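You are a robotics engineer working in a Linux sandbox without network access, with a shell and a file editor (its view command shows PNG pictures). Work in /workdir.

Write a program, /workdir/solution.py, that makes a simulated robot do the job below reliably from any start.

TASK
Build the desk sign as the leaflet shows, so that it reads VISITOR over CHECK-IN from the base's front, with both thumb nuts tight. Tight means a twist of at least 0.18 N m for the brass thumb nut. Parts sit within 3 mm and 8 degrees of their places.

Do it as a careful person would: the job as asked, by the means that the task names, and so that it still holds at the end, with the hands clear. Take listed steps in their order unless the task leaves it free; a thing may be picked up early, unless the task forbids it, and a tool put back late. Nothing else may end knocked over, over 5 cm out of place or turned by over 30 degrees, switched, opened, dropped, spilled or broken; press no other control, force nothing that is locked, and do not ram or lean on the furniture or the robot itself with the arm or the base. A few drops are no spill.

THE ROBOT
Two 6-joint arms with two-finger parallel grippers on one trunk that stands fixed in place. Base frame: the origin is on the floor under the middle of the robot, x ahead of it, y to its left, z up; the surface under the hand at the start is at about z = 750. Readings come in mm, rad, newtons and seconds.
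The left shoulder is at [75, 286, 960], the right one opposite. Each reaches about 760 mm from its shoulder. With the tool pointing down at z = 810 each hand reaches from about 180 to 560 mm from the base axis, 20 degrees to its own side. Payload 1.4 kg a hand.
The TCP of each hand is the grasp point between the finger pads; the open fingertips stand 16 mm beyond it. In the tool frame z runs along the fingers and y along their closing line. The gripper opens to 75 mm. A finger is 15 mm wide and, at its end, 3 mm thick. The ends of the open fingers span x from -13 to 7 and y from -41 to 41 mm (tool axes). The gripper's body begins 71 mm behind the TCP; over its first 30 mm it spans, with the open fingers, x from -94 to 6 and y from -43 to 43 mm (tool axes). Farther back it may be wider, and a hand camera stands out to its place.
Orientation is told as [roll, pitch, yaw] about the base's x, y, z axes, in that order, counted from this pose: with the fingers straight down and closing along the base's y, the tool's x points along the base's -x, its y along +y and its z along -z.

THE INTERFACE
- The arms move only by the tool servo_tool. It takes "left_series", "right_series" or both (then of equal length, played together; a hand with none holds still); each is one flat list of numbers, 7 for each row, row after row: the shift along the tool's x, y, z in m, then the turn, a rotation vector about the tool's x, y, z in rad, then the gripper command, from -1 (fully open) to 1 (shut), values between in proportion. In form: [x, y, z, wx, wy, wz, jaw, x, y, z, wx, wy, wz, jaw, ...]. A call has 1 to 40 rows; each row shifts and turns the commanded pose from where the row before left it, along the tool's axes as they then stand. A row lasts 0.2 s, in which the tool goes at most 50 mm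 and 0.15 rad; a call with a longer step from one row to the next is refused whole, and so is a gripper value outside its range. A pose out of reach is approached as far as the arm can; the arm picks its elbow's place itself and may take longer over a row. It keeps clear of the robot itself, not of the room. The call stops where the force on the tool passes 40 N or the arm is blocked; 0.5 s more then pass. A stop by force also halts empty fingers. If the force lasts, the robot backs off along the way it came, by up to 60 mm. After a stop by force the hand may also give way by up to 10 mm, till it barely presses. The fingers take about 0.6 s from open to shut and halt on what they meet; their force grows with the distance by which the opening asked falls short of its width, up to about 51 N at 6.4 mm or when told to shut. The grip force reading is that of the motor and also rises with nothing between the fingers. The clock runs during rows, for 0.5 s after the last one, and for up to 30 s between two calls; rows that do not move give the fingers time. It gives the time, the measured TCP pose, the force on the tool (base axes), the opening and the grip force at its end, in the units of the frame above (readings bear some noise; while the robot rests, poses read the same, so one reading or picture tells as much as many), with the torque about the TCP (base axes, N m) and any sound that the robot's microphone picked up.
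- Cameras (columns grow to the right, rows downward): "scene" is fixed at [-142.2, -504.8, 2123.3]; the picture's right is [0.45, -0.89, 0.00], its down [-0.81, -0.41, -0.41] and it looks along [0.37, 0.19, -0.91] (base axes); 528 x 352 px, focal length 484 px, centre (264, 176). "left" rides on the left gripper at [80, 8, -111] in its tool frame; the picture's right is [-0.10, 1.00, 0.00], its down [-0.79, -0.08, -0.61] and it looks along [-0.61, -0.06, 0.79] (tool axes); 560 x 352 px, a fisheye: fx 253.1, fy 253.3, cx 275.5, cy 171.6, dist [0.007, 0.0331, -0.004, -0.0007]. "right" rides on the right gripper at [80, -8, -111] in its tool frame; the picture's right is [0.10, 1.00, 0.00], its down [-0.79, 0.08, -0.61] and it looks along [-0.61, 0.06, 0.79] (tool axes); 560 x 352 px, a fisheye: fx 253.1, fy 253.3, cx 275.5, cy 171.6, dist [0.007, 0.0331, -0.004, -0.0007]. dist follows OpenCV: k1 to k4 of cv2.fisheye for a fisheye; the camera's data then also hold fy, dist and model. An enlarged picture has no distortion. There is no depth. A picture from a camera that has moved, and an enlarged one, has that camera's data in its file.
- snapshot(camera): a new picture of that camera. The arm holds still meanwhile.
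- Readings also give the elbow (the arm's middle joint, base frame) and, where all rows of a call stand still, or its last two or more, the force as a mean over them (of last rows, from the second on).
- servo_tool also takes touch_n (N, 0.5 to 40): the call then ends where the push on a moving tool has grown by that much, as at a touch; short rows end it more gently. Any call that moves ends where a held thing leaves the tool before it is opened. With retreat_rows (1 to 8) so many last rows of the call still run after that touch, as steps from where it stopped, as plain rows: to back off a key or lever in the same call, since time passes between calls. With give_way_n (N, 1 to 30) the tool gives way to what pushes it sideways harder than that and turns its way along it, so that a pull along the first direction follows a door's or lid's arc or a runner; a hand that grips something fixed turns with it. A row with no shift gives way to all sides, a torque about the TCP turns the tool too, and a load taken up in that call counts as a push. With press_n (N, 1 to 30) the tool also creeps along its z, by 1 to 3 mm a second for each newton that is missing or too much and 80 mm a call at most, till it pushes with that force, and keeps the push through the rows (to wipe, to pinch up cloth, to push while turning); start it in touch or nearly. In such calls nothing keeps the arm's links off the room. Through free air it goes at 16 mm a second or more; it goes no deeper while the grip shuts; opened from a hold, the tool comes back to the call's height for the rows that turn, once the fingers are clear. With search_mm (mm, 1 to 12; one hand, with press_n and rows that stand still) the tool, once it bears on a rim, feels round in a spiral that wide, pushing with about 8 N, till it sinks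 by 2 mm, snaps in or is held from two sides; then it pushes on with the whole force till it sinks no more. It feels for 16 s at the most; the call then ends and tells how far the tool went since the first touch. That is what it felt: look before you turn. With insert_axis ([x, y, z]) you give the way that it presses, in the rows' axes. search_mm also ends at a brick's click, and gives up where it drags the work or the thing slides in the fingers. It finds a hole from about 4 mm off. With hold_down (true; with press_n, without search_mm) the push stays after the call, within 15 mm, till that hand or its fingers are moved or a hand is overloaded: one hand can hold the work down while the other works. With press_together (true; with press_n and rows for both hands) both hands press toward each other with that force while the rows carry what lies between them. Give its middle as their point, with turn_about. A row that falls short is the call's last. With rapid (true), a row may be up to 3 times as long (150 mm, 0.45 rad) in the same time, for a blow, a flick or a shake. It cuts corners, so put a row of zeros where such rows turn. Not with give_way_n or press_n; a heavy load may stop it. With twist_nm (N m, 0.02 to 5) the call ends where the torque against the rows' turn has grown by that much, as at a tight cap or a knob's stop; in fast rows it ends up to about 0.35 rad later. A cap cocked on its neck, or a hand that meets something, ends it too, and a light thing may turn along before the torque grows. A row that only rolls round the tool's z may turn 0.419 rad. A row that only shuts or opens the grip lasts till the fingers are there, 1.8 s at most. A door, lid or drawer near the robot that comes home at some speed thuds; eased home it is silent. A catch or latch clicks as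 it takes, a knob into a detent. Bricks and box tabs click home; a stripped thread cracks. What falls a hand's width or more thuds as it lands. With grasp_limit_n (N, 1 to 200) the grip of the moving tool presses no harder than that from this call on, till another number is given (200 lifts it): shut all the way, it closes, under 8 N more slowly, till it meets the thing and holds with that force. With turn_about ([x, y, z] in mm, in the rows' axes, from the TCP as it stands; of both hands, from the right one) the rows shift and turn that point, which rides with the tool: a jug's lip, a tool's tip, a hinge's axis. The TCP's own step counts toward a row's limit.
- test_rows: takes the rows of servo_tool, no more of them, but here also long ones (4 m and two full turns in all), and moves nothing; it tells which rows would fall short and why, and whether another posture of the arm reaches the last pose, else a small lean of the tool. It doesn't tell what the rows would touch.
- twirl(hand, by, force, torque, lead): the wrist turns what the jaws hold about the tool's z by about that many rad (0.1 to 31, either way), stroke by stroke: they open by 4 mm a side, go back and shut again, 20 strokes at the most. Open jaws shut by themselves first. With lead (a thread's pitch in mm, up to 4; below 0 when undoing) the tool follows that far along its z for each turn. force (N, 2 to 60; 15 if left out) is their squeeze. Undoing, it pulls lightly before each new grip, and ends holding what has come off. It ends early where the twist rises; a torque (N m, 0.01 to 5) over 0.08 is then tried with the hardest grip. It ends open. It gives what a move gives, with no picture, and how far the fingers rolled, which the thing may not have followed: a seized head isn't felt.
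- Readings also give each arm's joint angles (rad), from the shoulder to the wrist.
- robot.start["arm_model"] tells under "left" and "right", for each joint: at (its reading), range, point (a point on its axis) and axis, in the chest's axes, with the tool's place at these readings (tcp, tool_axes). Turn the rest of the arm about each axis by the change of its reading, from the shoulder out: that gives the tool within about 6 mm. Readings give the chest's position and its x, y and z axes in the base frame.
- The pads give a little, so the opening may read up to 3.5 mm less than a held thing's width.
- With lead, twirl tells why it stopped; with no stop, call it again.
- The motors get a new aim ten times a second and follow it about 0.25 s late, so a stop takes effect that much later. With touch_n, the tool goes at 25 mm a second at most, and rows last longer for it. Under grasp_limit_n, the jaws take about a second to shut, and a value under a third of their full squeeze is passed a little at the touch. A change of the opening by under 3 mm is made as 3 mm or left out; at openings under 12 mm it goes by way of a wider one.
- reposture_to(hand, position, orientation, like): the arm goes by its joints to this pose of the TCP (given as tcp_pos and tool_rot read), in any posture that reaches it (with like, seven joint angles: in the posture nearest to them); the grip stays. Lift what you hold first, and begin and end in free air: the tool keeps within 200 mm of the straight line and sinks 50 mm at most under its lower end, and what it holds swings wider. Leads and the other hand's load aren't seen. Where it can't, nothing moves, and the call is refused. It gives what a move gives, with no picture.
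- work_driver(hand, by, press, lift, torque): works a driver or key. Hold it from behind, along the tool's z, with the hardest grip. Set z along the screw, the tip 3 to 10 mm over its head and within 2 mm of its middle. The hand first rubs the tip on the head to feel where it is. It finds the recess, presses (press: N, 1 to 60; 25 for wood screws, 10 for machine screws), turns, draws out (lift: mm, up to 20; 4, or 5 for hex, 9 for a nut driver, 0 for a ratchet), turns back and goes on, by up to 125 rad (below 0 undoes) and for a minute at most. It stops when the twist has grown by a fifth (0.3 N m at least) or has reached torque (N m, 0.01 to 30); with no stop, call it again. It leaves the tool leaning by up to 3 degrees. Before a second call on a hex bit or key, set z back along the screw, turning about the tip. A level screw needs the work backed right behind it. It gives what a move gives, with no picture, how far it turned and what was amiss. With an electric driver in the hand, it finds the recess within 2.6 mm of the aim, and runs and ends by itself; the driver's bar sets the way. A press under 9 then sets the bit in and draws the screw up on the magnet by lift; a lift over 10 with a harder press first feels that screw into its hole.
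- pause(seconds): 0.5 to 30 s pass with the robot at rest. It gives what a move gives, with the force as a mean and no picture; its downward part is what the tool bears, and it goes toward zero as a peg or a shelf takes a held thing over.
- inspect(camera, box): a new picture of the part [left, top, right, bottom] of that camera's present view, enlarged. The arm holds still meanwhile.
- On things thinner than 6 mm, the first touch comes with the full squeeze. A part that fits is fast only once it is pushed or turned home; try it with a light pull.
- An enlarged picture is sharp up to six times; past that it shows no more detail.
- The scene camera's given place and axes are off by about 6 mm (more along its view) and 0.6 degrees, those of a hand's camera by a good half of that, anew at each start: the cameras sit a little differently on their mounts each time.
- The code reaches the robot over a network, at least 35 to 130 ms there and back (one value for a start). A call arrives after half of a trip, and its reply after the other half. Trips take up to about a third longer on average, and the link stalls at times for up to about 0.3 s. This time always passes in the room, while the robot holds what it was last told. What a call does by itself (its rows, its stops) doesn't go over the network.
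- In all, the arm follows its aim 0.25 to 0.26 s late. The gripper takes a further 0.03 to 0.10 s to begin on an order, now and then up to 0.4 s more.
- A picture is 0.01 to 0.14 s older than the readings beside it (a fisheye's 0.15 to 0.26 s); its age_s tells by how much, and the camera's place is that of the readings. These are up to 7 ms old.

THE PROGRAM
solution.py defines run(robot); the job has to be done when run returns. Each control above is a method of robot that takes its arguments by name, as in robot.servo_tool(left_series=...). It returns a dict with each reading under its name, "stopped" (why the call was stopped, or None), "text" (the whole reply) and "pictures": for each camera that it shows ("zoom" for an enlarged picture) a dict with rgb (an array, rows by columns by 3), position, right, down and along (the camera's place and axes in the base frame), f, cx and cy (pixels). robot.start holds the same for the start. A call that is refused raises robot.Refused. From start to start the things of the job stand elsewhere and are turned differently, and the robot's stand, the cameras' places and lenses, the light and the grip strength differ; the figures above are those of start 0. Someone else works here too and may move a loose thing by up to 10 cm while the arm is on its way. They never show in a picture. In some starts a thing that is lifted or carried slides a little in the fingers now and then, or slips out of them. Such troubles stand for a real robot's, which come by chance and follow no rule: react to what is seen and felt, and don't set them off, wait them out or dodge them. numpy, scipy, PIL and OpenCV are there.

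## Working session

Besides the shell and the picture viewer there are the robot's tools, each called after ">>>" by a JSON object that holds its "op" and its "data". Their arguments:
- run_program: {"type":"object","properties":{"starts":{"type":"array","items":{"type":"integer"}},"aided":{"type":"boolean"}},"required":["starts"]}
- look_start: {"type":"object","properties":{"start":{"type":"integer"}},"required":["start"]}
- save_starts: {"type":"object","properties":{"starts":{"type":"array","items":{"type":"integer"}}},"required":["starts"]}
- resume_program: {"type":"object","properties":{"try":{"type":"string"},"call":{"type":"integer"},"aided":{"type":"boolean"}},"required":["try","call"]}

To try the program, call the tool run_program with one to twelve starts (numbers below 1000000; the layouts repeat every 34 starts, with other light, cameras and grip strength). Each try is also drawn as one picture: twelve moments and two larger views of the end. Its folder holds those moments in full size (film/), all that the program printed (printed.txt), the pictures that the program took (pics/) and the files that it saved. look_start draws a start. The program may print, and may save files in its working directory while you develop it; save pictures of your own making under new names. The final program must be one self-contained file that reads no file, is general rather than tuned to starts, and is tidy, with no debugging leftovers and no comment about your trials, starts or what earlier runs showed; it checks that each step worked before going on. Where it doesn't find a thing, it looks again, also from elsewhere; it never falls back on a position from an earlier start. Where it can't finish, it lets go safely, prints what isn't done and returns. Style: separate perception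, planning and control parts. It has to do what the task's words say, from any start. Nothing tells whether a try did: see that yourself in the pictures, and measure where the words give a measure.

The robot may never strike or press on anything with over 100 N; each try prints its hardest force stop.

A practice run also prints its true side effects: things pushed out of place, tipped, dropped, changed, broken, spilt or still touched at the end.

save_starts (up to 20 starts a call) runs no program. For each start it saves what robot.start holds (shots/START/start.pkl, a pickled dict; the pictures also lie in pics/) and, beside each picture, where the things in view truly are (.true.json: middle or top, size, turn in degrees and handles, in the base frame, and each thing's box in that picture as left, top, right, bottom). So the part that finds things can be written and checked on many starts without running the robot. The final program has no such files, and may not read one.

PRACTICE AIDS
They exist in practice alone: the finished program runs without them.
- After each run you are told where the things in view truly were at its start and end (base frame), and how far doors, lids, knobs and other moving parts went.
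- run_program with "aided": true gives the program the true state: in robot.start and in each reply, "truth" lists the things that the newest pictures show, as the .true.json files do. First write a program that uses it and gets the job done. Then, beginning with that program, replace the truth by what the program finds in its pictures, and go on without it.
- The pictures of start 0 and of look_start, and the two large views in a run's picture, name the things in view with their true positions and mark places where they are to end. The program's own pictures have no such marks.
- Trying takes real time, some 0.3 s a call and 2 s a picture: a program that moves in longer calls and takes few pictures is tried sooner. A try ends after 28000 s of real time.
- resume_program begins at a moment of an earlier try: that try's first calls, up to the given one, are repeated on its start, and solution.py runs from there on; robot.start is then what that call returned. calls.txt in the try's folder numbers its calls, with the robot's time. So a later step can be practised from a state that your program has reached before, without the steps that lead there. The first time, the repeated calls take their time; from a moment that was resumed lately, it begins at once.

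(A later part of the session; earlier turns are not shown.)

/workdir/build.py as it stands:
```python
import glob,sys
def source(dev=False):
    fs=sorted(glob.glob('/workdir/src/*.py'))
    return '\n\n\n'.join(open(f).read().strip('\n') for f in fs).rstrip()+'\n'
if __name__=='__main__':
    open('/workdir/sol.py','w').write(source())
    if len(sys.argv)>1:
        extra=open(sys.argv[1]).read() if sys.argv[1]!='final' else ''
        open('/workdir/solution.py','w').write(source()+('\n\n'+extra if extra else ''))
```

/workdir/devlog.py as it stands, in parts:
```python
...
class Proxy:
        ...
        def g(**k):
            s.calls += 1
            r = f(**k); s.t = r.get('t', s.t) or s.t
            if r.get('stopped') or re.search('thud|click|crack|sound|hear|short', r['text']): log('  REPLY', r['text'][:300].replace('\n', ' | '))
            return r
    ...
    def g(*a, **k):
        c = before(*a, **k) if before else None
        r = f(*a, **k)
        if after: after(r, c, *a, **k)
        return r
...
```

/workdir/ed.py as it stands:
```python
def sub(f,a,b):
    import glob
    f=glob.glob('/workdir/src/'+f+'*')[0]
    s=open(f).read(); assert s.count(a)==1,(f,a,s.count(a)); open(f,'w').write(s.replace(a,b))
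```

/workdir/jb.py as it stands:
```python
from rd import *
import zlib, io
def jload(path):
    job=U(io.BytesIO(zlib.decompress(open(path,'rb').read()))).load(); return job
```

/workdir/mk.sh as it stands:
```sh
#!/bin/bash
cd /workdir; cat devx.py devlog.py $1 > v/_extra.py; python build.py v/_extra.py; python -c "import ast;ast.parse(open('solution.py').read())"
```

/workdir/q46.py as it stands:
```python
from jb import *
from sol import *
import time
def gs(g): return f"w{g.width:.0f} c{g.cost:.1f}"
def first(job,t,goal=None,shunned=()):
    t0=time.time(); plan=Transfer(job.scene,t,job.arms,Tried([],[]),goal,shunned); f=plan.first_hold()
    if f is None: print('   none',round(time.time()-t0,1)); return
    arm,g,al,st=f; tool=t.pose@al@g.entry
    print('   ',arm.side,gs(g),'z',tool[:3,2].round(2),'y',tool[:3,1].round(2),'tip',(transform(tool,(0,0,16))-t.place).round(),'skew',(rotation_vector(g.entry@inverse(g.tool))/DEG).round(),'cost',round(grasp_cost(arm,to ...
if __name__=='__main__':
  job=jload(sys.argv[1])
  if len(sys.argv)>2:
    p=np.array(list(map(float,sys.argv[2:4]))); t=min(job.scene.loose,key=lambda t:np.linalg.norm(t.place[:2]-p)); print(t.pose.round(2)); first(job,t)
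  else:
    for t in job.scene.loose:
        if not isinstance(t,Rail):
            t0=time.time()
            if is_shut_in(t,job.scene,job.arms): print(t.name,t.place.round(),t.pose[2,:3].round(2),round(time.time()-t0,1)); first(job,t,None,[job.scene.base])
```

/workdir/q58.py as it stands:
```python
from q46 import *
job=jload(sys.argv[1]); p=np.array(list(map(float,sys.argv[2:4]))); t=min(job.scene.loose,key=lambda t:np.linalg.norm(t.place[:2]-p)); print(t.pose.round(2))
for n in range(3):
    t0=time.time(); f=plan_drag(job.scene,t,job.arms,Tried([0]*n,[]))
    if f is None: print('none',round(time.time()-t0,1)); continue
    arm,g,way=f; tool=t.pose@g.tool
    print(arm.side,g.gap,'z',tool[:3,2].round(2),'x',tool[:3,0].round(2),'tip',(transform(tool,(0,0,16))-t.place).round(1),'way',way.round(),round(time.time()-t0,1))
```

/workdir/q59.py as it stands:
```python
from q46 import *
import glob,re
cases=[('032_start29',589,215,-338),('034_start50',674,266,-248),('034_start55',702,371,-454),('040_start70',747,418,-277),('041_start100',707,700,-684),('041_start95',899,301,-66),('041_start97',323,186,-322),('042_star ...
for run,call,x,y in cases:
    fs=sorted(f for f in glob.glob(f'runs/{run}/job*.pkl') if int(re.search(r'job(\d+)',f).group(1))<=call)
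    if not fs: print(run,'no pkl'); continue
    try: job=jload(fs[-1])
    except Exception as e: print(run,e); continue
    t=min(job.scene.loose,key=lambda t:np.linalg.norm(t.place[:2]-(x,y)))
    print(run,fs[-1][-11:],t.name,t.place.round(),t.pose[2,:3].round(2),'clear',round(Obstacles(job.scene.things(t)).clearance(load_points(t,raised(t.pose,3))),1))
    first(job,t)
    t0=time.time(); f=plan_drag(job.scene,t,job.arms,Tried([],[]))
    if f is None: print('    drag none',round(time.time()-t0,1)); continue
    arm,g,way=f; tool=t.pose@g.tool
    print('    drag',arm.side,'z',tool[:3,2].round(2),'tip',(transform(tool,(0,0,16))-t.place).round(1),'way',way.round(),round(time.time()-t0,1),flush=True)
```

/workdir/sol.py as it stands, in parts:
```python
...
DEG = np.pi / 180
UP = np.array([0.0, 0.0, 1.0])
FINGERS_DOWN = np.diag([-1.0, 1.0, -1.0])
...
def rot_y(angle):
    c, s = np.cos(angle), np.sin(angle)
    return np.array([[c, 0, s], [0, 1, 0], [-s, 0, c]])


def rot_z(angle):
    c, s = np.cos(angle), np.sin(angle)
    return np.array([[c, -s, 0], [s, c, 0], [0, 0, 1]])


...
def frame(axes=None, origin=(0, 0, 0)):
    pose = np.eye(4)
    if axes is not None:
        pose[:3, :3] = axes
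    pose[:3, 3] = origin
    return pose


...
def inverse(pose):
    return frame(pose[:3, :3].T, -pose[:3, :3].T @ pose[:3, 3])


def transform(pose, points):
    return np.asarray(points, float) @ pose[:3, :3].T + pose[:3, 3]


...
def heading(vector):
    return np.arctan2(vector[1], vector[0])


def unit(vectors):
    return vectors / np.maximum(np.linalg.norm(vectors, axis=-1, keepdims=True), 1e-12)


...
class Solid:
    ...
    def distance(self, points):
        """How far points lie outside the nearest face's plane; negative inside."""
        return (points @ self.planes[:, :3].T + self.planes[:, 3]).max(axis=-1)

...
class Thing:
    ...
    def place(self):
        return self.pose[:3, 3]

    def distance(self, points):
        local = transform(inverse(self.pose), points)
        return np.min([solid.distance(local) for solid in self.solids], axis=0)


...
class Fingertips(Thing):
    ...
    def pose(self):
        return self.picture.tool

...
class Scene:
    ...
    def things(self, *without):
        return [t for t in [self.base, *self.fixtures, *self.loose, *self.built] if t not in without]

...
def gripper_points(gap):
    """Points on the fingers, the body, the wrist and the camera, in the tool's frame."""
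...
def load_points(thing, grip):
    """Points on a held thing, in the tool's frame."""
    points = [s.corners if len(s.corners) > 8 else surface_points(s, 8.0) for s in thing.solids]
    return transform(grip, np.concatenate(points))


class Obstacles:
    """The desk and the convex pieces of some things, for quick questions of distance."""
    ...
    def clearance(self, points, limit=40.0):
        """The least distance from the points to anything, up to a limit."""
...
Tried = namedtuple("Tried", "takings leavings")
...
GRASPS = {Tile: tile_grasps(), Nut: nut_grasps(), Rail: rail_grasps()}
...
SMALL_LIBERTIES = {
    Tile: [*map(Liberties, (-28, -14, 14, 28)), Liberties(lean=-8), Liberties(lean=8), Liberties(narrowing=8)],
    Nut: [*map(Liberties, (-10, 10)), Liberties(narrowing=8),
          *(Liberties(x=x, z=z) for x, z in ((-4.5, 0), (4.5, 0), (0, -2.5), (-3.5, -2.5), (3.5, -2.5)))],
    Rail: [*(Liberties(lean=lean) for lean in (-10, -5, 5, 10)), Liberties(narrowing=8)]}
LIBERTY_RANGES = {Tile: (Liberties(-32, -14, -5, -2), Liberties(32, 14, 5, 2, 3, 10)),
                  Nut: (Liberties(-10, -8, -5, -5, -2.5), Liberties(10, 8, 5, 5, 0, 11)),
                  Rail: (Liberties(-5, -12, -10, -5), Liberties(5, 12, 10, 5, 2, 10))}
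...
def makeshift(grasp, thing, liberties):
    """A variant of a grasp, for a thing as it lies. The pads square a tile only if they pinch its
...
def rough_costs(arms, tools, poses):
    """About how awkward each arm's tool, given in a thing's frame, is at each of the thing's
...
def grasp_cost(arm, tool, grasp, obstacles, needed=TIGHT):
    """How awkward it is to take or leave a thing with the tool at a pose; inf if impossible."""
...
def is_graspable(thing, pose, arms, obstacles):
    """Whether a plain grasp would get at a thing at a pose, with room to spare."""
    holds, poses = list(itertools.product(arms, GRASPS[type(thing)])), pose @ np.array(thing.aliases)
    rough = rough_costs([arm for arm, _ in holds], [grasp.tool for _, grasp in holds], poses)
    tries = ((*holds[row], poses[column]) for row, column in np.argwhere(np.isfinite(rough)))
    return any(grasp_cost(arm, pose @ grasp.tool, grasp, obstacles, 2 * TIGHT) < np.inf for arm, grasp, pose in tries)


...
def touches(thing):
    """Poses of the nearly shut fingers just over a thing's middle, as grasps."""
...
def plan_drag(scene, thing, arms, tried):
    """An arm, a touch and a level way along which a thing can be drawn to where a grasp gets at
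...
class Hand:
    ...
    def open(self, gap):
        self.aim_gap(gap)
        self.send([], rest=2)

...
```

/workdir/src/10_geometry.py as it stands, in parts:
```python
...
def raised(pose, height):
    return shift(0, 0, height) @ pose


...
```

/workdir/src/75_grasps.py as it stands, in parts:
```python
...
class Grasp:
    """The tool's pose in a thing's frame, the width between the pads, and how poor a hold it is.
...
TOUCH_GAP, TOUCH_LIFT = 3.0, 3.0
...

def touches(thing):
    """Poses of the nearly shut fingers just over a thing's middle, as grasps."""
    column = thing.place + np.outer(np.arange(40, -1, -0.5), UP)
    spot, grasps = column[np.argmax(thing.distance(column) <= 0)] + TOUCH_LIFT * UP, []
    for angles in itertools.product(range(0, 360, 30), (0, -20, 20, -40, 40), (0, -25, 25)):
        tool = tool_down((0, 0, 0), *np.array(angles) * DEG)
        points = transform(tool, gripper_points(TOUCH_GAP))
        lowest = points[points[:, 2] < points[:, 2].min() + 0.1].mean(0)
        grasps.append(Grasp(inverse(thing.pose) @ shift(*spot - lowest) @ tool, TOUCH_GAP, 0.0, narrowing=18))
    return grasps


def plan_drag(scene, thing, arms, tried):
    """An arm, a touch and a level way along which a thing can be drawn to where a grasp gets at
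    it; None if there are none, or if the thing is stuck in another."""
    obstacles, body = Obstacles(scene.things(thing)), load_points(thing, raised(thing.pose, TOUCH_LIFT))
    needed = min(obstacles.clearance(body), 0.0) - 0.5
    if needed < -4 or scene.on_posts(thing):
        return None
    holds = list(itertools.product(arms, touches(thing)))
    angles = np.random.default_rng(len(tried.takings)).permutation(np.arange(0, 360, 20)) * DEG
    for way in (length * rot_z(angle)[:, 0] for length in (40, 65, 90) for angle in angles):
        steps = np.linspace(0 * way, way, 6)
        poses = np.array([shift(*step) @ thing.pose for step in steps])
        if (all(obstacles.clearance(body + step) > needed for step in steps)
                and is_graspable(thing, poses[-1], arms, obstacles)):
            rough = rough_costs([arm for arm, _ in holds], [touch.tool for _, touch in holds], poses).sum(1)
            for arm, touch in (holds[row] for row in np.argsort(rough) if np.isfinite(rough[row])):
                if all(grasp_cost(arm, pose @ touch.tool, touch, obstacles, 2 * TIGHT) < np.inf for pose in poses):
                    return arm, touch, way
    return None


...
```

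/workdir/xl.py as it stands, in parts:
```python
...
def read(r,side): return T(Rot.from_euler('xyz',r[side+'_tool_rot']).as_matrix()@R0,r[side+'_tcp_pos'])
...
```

```bash
cd /workdir && cat > p3.py <<'EOF'
from ed import sub
sub('75', "(0, -20, 20, -40, 40), (0, -25, 25))", "(0, -20, 20, -40, 40, -52, 52, -62, 62), (0, -25, 25))")
EOF
PYTHONPATH=. python p3.py; python build.py; cat > q60.py <<'EOF'
from q46 import *
job=jload('runs/041_start100/job0705.pkl'); t=min(job.scene.loose,key=lambda t:np.linalg.norm(t.place[:2]-(700,-684)))
arm=job.arms[0]; d=unit(np.r_[t.place[:2]-arm.foot[:2],0]); ob=Obstacles(job.scene.things(t))
for name,axes,z in (('standing',t.pose[:3,:3].copy(),774),('flat',rot_z(heading(d))@rot_y(np.pi/2),756),('flat2',rot_z(heading(d)+1.57)@rot_y(np.pi/2),756)):
    for r in (660,680,700,715,730,745,760,775):
        t.pose=frame(axes,np.r_[arm.foot[:2]+r*d[:2],z]); t0=time.time()
        f=plan_drag(job.scene,t,job.arms,Tried([],[]))
        print(name,r,'graspable',is_graspable(t,t.pose,job.arms,ob),'drag',f and ((t.pose@f[1].tool)[:3,2].round(2),f[2].round()),round(time.time()-t0,1),flush=True)
EOF
python q60.py
```

```text
standing 660 graspable True drag (array([ 0.66, -0.29, -0.69]), array([31., 26.,  0.])) 0.1
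standing 680 graspable False drag None 0.5
standing 700 graspable False drag None 0.3
standing 715 graspable False drag None 0.3
standing 730 graspable False drag None 0.2
standing 745 graspable False drag None 0.2
standing 760 graspable False drag None 0.2
standing 775 graspable False drag None 0.1
flat 660 graspable False drag None 0.2
flat 680 graspable False drag None 0.2
flat 700 graspable False drag None 0.2
flat 715 graspable False drag None 0.2
flat 730 graspable False drag None 0.2
flat 745 graspable False drag None 0.2
flat 760 graspable False drag None 0.1
flat 775 graspable False drag None 0.1
flat2 660 graspable False drag None 0.2
flat2 680 graspable False drag None 0.2
flat2 700 graspable False drag None 0.2
flat2 715 graspable False drag None 0.2
flat2 730 graspable False drag None 0.1
flat2 745 graspable False drag None 0.1
flat2 760 graspable False drag None 0.1
flat2 775 graspable False drag None 0.1
```

```bash
cd /workdir && cat > q60.py <<'EOF'
from q46 import *
job=jload('runs/041_start100/job0705.pkl'); t=min(job.scene.loose,key=lambda t:np.linalg.norm(t.place[:2]-(700,-684)))
arm=job.arms[0]; d=unit(np.r_[t.place[:2]-arm.foot[:2],0]); ob=Obstacles(job.scene.things(t))
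print([ (type(f).__name__,f.place.round(),round(heading(f.pose[:3,0])/DEG)) for f in job.scene.fixtures], arm.zeroing)
job.scene.fixtures=[f for f in job.scene.fixtures if not isinstance(f,Leaflet)]; ob=Obstacles(job.scene.things(t))
for name,axes,z in (('standing',t.pose[:3,:3].copy(),774),('flat',rot_z(heading(d))@rot_y(np.pi/2),756),('flat2',rot_z(heading(d)+1.57)@rot_y(np.pi/2),756)):
    for r in (660,680,700,715,730,745,760,775):
        t.pose=frame(axes,np.r_[arm.foot[:2]+r*d[:2],z]); t0=time.time()
        f=plan_drag(job.scene,t,job.arms,Tried([],[]))
        print(name,r,'graspable',is_graspable(t,t.pose,job.arms,ob),'drag',f and ((t.pose@f[1].tool)[:3,2].round(2),f[2].round()),round(time.time()-t0,1),flush=True)
EOF
python q60.py
```

```text
[('Tray', array([450.,   0., 750.]), 0), ('Tray', array([ 446., -600.,  750.]), 0), ('Leaflet', array([ 625., -304.,  750.]), -2), ('Stand', array([ 3.,  3., -0.]), 0), ('Cradle', array([ 533., -300.,  750.]), 0), ('Cradle', array([ 533., -300.,  750.]), 0)] [27.48 -1.96 -9.35]
standing 660 graspable True drag (array([ 0.66, -0.29, -0.69]), array([31., 26.,  0.])) 0.1
standing 680 graspable False drag None 0.4
standing 700 graspable False drag None 0.3
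standing 715 graspable False drag None 0.3
standing 730 graspable False drag None 0.3
standing 745 graspable False drag None 0.3
standing 760 graspable False drag None 0.2
standing 775 graspable False drag None 0.1
flat 660 graspable False drag None 0.3
flat 680 graspable False drag None 0.2
flat 700 graspable False drag None 0.2
flat 715 graspable False drag None 0.2
flat 730 graspable False drag None 0.2
flat 745 graspable False drag None 0.2
flat 760 graspable False drag None 0.1
flat 775 graspable False drag None 0.1
flat2 660 graspable False drag None 0.2
flat2 680 graspable False drag None 0.2
flat2 700 graspable False drag None 0.2
flat2 715 graspable False drag None 0.2
flat2 730 graspable False drag None 0.2
flat2 745 graspable False drag None 0.2
flat2 760 graspable False drag None 0.1
flat2 775 graspable False drag None 0.1
```

```bash
cd /workdir && sed -n 80,83p src/10_geometry.py; cat > q61.py <<'EOF'
from q46 import *
job=jload('runs/041_start100/job0705.pkl'); t=min(job.scene.loose,key=lambda t:np.linalg.norm(t.place[:2]-(700,-684)))
arm=job.arms[0]; d=unit(np.r_[t.place[:2]-arm.foot[:2],0]); ob=Obstacles(job.scene.things(t)); axes=t.pose[:3,:3].copy()
for r in (600,620,640,660,680,700,730,745):
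    t.pose=frame(axes,np.r_[arm.foot[:2]+r*d[:2],774]); T=touches(t)
    rough=rough_costs([arm]*len(T),[g.tool for g in T],t.pose[None])[:,0]
    ex=[grasp_cost(arm,t.pose@g.tool,g,ob,4) for g in T]
    G=GRASPS[Tile]; rg=rough_costs([arm]*len(G),[g.tool for g in G],t.pose[None])[:,0]
    print(r,np.isfinite(rough).sum(),np.isfinite(ex).sum(),np.isfinite(rg).sum(),is_graspable(t,t.pose,job.arms,ob),ob.clearance(load_points(t,raised(t.pose,3))))
EOF
python q61.py
```

```text
def tool_down(position, yaw, pitch=0.0, roll=0.0):
    return frame(rot_z(yaw) @ rot_y(pitch) @ rot_x(roll) @ FINGERS_DOWN, position)


600 29 20 59 True 2.9999997131949385
620 21 18 50 True 2.9999997131949385
640 13 5 33 True 2.9999997131949385
660 5 4 19 True 2.9999997131949385
680 4 0 4 False 2.9999997131949385
700 0 0 0 False 2.9999997131949385
730 0 0 0 False 2.9999997131949385
745 0 0 0 False 2.9999997131949385
```

```bash
cd /workdir && python - <<'EOF'
import re
f='/workdir/src/75_grasps.py'; s=open(f).read()
a=s.index('def touches(thing):'); b=s.index('def plan_drag')
s=s[:a]+'''def touches(thing):
    """Poses of the nearly shut fingers just over a thing's middle, as grasps."""
    column, points = thing.place + np.outer(np.arange(40, -1, -0.5), UP), gripper_points(TOUCH_GAP)
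    spot, tips = column[np.argmax(thing.distance(column) <= 0)] + TOUCH_LIFT * UP, points[points[:, 2] > 15]
    tools = []
    for way, lean, spin in itertools.product(range(0, 360, 20), (0, 25, 45, 55, 63), range(0, 360, 30)):
        axes = rot_z(way * DEG) @ rot_y(lean * DEG) @ rot_z(spin * DEG) @ FINGERS_DOWN
        heights = tips @ axes[2]
        tools.append(frame(axes, spot - axes @ tips[heights < heights.min() + 0.1].mean(0)))
    return [Grasp(inverse(thing.pose) @ tool, TOUCH_GAP, 0.0, narrowing=18) for tool in tools
            if thing.distance(transform(tool, points)).min() > 1]


'''+s[b:]
open(f,'w').write(s)
EOF
python build.py; python q61.py; python q60.py; python q58.py runs/044_start217/job0308.pkl 584 -360
```

```text
600 166 126 59 True 2.9999997131949385
620 148 113 50 True 2.9999997131949385
640 127 96 33 True 2.9999997131949385
660 105 83 19 True 2.9999997131949385
680 87 63 4 False 2.9999997131949385
700 70 45 0 False 2.9999997131949385
730 34 21 0 False 2.9999997131949385
745 20 6 0 False 2.9999997131949385
[('Tray', array([450.,   0., 750.]), 0), ('Tray', array([ 446., -600.,  750.]), 0), ('Leaflet', array([ 625., -304.,  750.]), -2), ('Stand', array([ 3.,  3., -0.]), 0), ('Cradle', array([ 533., -300.,  750.]), 0), ('Cradle', array([ 533., -300.,  750.]), 0)] [27.48 -1.96 -9.35]
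standing 660 graspable True drag (array([ 0.66, -0.24, -0.71]), array([31., 26.,  0.])) 0.4
standing 680 graspable False drag (array([ 0.54, -0.45, -0.71]), array([-38., -14.,   0.])) 0.3
standing 700 graspable False drag (array([ 0.66, -0.24, -0.71]), array([ 7., 39.,  0.])) 0.3
standing 715 graspable False drag (array([ 0.77, -0.28, -0.57]), array([-31.,  26.,   0.])) 0.3
standing 730 graspable False drag (array([ 0.63, -0.53, -0.57]), array([-50.,  42.,   0.])) 0.3
standing 745 graspable False drag (array([ 0.84, -0.3 , -0.45]), array([-50.,  42.,   0.])) 0.3
standing 760 graspable False drag (array([ 0.68, -0.57, -0.45]), array([-69.,  58.,   0.])) 0.4
standing 775 graspable False drag None 0.4
flat 660 graspable False drag None 0.5
flat 680 graspable False drag None 0.7
flat 700 graspable False drag None 0.7
flat 715 graspable False drag None 0.7
flat 730 graspable False drag None 0.7
flat 745 graspable False drag None 0.6
flat 760 graspable False drag None 0.6
flat 775 graspable False drag None 0.5
flat2 660 graspable False drag None 0.6
flat2 680 graspable False drag None 0.6
flat2 700 graspable False drag None 0.6
flat2 715 graspable False drag None 0.6
flat2 730 graspable False drag None 0.6
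flat2 745 graspable False drag None 0.6
flat2 760 graspable False drag None 0.5
flat2 775 graspable False drag None 0.5
[[  -0.     -0.08   -1.    584.16]
 [  -0.     -1.      0.08 -360.31]
 [  -1.      0.      0.    756.  ]
 [   0.      0.      0.      1.  ]]
right 3 z [ 0.42 -0.   -0.91] x [0. 1. 0.] tip [ 4.1  0.5 10.9] way [-38. -14.   0.] 0.5
right 3 z [ 0.42 -0.   -0.91] x [0. 1. 0.] tip [ 4.1  0.5 10.9] way [-38. -14.   0.] 0.5
right 3 z [ 0.42 -0.   -0.91] x [0. 1. 0.] tip [ 4.1  0.5 10.9] way [-38. -14.   0.] 0.4
```

```bash
cd /workdir && ls -d runs/*_start{32,66,100,134,168,202} 2>/dev/null; cat > q62.py <<'EOF'
from q46 import *
import glob
# the far tile of layout 32 with the arms of many starts
ref=jload(sorted(glob.glob('runs/042_start134/job*.pkl'))[1]); t=min(ref.scene.loose,key=lambda t:np.linalg.norm(t.place[:2]-(688,-668)))
print(t.pose.round(2),t.stood); t.letter='O'
ref.scene.loose=[o for o in ref.scene.loose if isinstance(o,Rail) or o is t or o.place[1]<-450]
for run in sorted(glob.glob('runs/044_*'))+['runs/041_start100']:
    job=jload(sorted(glob.glob(run+'/job*.pkl'))[0]); ref.arms=job.arms[:1]
    print(run,job.arms[0].zeroing.round(),end=' '); first(ref,t)
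EOF
timeout 570 python q62.py
```

```text
runs/025_start32
runs/026_start32
runs/027_start32
runs/029_start32
runs/030_start32
runs/032_start32
runs/041_start100
runs/042_start134
[[   0.99   -0.14   -0.    688.43]
 [   0.14    0.99   -0.   -667.55]
 [   0.     -0.      1.    774.  ]
 [   0.      0.      0.      1.  ]] True
runs/044_start204 [ 2.  3. -5.]    none 8.9
runs/044_start208 [-8. -1. -1.]    none 7.5
runs/044_start209 [ 0.  2. -4.]    none 5.8
runs/044_start210 [ 0. -3. -5.]    none 5.0
runs/044_start211 [ 8. -1. -6.]    none 4.9
runs/044_start212 [11. -0. -4.]    none 5.0
runs/044_start215 [ 0. -3. -3.]    none 4.7
runs/044_start217 [-25.  -4.   2.]    none 7.0
runs/044_start218 [19.  4. -9.]    none 8.7
runs/044_start222 [-14.   3.  -3.]    none 8.3
runs/044_start226 [-10.  -3.  -1.]    none 9.1
runs/044_start228 [ 2. -2. -2.]    none 8.3
runs/041_start100 [27. -2. -9.]    none 9.5
```

```bash
cd /workdir && cat > q62.py <<'EOF'
from q46 import *
import glob
ref=jload(sorted(glob.glob('runs/042_start134/job*.pkl'))[1]); t=min(ref.scene.loose,key=lambda t:np.linalg.norm(t.place[:2]-(688,-668)))
t.letter='O'; ob=Obstacles(ref.scene.things(t)); dice=np.random.default_rng(0)
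small=[makeshift(g,t,l) for g in GRASPS[Tile] for l in SMALL_LIBERTIES[Tile]]
rand=[makeshift(g,t,l) for g in GRASPS[Tile] for l in dice.uniform(*LIBERTY_RANGES[Tile],(32,6))]
for run in ['runs/042_start134','runs/041_start100']+sorted(glob.glob('runs/044_*'))[:8]:
    arm=jload(sorted(glob.glob(run+'/job*.pkl'))[0]).arms[0]; out=[]
    for G in (GRASPS[Tile],small,rand):
        G=[g for g in G if np.isfinite(g.cost)]
        r=rough_costs([arm]*len(G),[g.entry for g in G],t.pose[None])[:,0]
        ex=[grasp_cost(arm,t.pose@G[k].entry,G[k],ob) for k in np.flatnonzero(np.isfinite(r))]
        out.append((int(np.isfinite(r).sum()),int(np.isfinite(ex).sum())))
    print(run,arm.side,arm.zeroing.round(),(arm.errors[arm.OFFSET]/DEG).round(1),out,flush=True)
EOF
timeout 570 python q62.py; grep -n "pick.*@\[ *6[0-9][0-9] -6" runs/0[23]*_start32/log.txt | cut -c1-200
```

```text
runs/042_start134 right [28. -2. -9.] [-0.2  0.1  0.3  6.8  1.2 -0.2] [(0, 0), (2, 0), (7, 0)]
runs/041_start100 right [27. -2. -9.] [-0.2  0.   0.5  6.7  1.3  0.1] [(0, 0), (2, 0), (8, 0)]
runs/044_start204 right [ 2.  3. -5.] [ 0.5  0.7 -0.3  0.7 -1.8 -0.8] [(0, 0), (0, 0), (2, 0)]
runs/044_start208 right [-8. -1. -1.] [-0.1  0.4 -0.1 -1.8  0.6 -0.7] [(0, 0), (0, 0), (0, 0)]
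runs/044_start209 right [ 0.  2. -4.] [ 0.   0.4 -0.1  0.2 -0.4 -1.2] [(0, 0), (0, 0), (2, 0)]
runs/044_start210 right [ 0. -3. -5.] [-0.3  0.4 -0.5  0.1  1.9 -0.4] [(0, 0), (0, 0), (2, 0)]
runs/044_start211 right [ 8. -1. -6.] [-0.2  0.5  0.   2.   0.9 -0.3] [(0, 0), (0, 0), (3, 0)]
runs/044_start212 right [11. -0. -4.] [-0.1  0.5  0.2  2.6  0.6 -1.4] [(0, 0), (0, 0), (3, 0)]
runs/044_start215 right [ 0. -3. -3.] [-0.5  0.5  0.4 -0.5  2.9 -1.1] [(0, 0), (0, 0), (2, 0)]
runs/044_start217 right [-25.  -4.   2.] [ 0.2  0.1  0.3 -6.5  0.2  2.6] [(0, 0), (0, 0), (0, 0)]
```

```bash
cd /workdir && ls runs/042_start134/job*.pkl | tr '\n' ' '; sed -n 368,392p runs/042_start134/log.txt | cut -c1-200; grep -n "pick.*TileO" runs/0[23]*_start32/log.txt | cut -c1-200
```

```text
runs/042_start134/job0046.pkl runs/042_start134/job0107.pkl runs/042_start134/job0154.pkl runs/042_start134/job0199.pkl runs/042_start134/job0223.pkl runs/042_start134/job0276.pkl runs/042_start134/job0317.pkl runs/042_start134/job0344.pkl runs/042_start134/job0373.pkl runs/042_start134/job0420.pkl runs/042_start134/job0444.pkl runs/042_start134/job0470.pkl runs/042_start134/job0481.pkl runs/042_start134/job0492.pkl runs/042_start134/job0516.pkl runs/042_start134/job0666.pkl runs/042_start134/job0715.pkl runs/042_start134/job0766.pkl runs/042_start134/job0814.pkl runs/042_start134/job0851.pkl runs/042_start134/job0881.pkl runs/042_start134/job0999.pkl runs/042_start134/job1027.pkl  1396.6 #709   seat 0.3 W [-0.2 -0.3 -8.1]
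 1398.8 #710   seat 0.0  [ 0.3  1.1 -7.4]
 1407.5 #715   as_seen fit 0.82 guide 1 [ 0.2 -1.6  2.2 -0.5]
 1407.5 #715   sits TileT@[ 408 -334  845] True [0.5 0. ]
 1407.5 #715 STEP put_tile VISITOR 5
 1407.5 #715  pick right TileO@[ 688 -668  774] [ 688.4 -667.5  774. ] z[ 0. -0.  1.] yaw8 w12 z[ 0.   -0.83 -0.55] tip[ 0. -0. 18.] c9.8 SKEW
 1425.1 #718   confirm TileO@[ 691 -669  774] fit 0.85 [ 0.  -0.  -0.1  2.8 -1.2 -0.5] OK 1
 1435.4 #724   in hand fit 0.89 (tool axes) [-0.  -0.   0.1  1.3  0.6 -0.8]
 1435.4 #724   held gap 10.5
 1441.0 #726   in hand fit 0.85 (tool axes) [-0.   1.8  0.1  2.2  0.4 -3.6]
 1445.2 #728    trim 3.2 (1.5, 1)
 1452.5 #732  set down TileO@[ 268 -644  774] [ 268. -644.  774.] z[0. 0. 1.] yaw90
 1452.5 #732  pick right TileO@[ 268 -644  774] [ 268. -644.  774.] z[0. 0. 1.] yaw90 w12 z[ 0. -0. -1.] tip[ 0. -7.  7.] c0.7
 1463.4 #735    trim 7.1 (5.0, 2)
 1463.4 #736   confirm TileO@[ 268 -644  774] fit 0.90 [0. 0. 0. 0. 0. 0.] NOT THERE 1
 1469.2 #740   confirm TileO@[ 274 -641  774] fit 0.95 [-0.  -0.   0.4  6.1  3.2 -0.3] OK 2
 1484.1 #749   in hand fit 0.85 (tool axes) [ 0.   2.  -0.   0.2 -0.5  2. ]
 1484.1 #749   held gap 12.1
 1494.3 #752   in hand fit 0.82 (tool axes) [ 0.1  1.7 -0.   0.3 -0.3  1.7]
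 1494.3 #752   as_seen fit 0.73 guide 1 [-0.1 -1.5  2.3 -0. ]
 1498.1 #754   in hand fit 0.83 (tool axes) [ 0.  -0.7 -0.   0.4 -0.1 -0.5]
 1498.1 #754   as_seen fit 0.71 guide 1 [ 0.2 -1.2  2.1 -0.1]
 1504.2 #757   seat 1.0  [ 4.8  4.9 -3.6]
 1504.2 #758   in hand fit 0.87 (tool axes) [ 0.   0.2 -0.  -0.3 -0.   0.6]
 1504.2 #758   as_seen fit 0.69 guide 1 [ 0.2 -0.7  1.2 -0.6]
```

```bash
cd /workdir && timeout 300 python q59.py | grep drag; awk 'length>120' src/*.py; ./mk.sh e8.py; rm -rf runs/02[0-9]_* runs/01*_* runs/00*_*; df -h /workdir | tail -1
```

```text
    drag right z [-0.32  0.27 -0.91] tip [-6.3  5.4 20.9] way [-20. -35.   0.] 2.6
    drag none 4.1
    drag right z [ 0.4   0.14 -0.91] tip [ 7.6 -1.3 16.6] way [40.  0.  0.] 0.6
    drag none 0.3
    drag right z [ 0.68 -0.57 -0.45] tip [ 1.9 -0.9 31. ] way [-50.  42.   0.] 0.6
    drag right z [-0. -0. -1.] tip [-0.  -0.5 13.5] way [40.  0.  0.] 1.1
    drag right z [-0.21 -0.37 -0.91] tip [-2.5 -3.3 28.9] way [31. 26.  0.] 0.5
    drag right z [-0.  0. -1.] tip [-0.  -0.5 11. ] way [40.  0.  0.] 1.3
/dev/vda        252G   21G   61G  26% /
```

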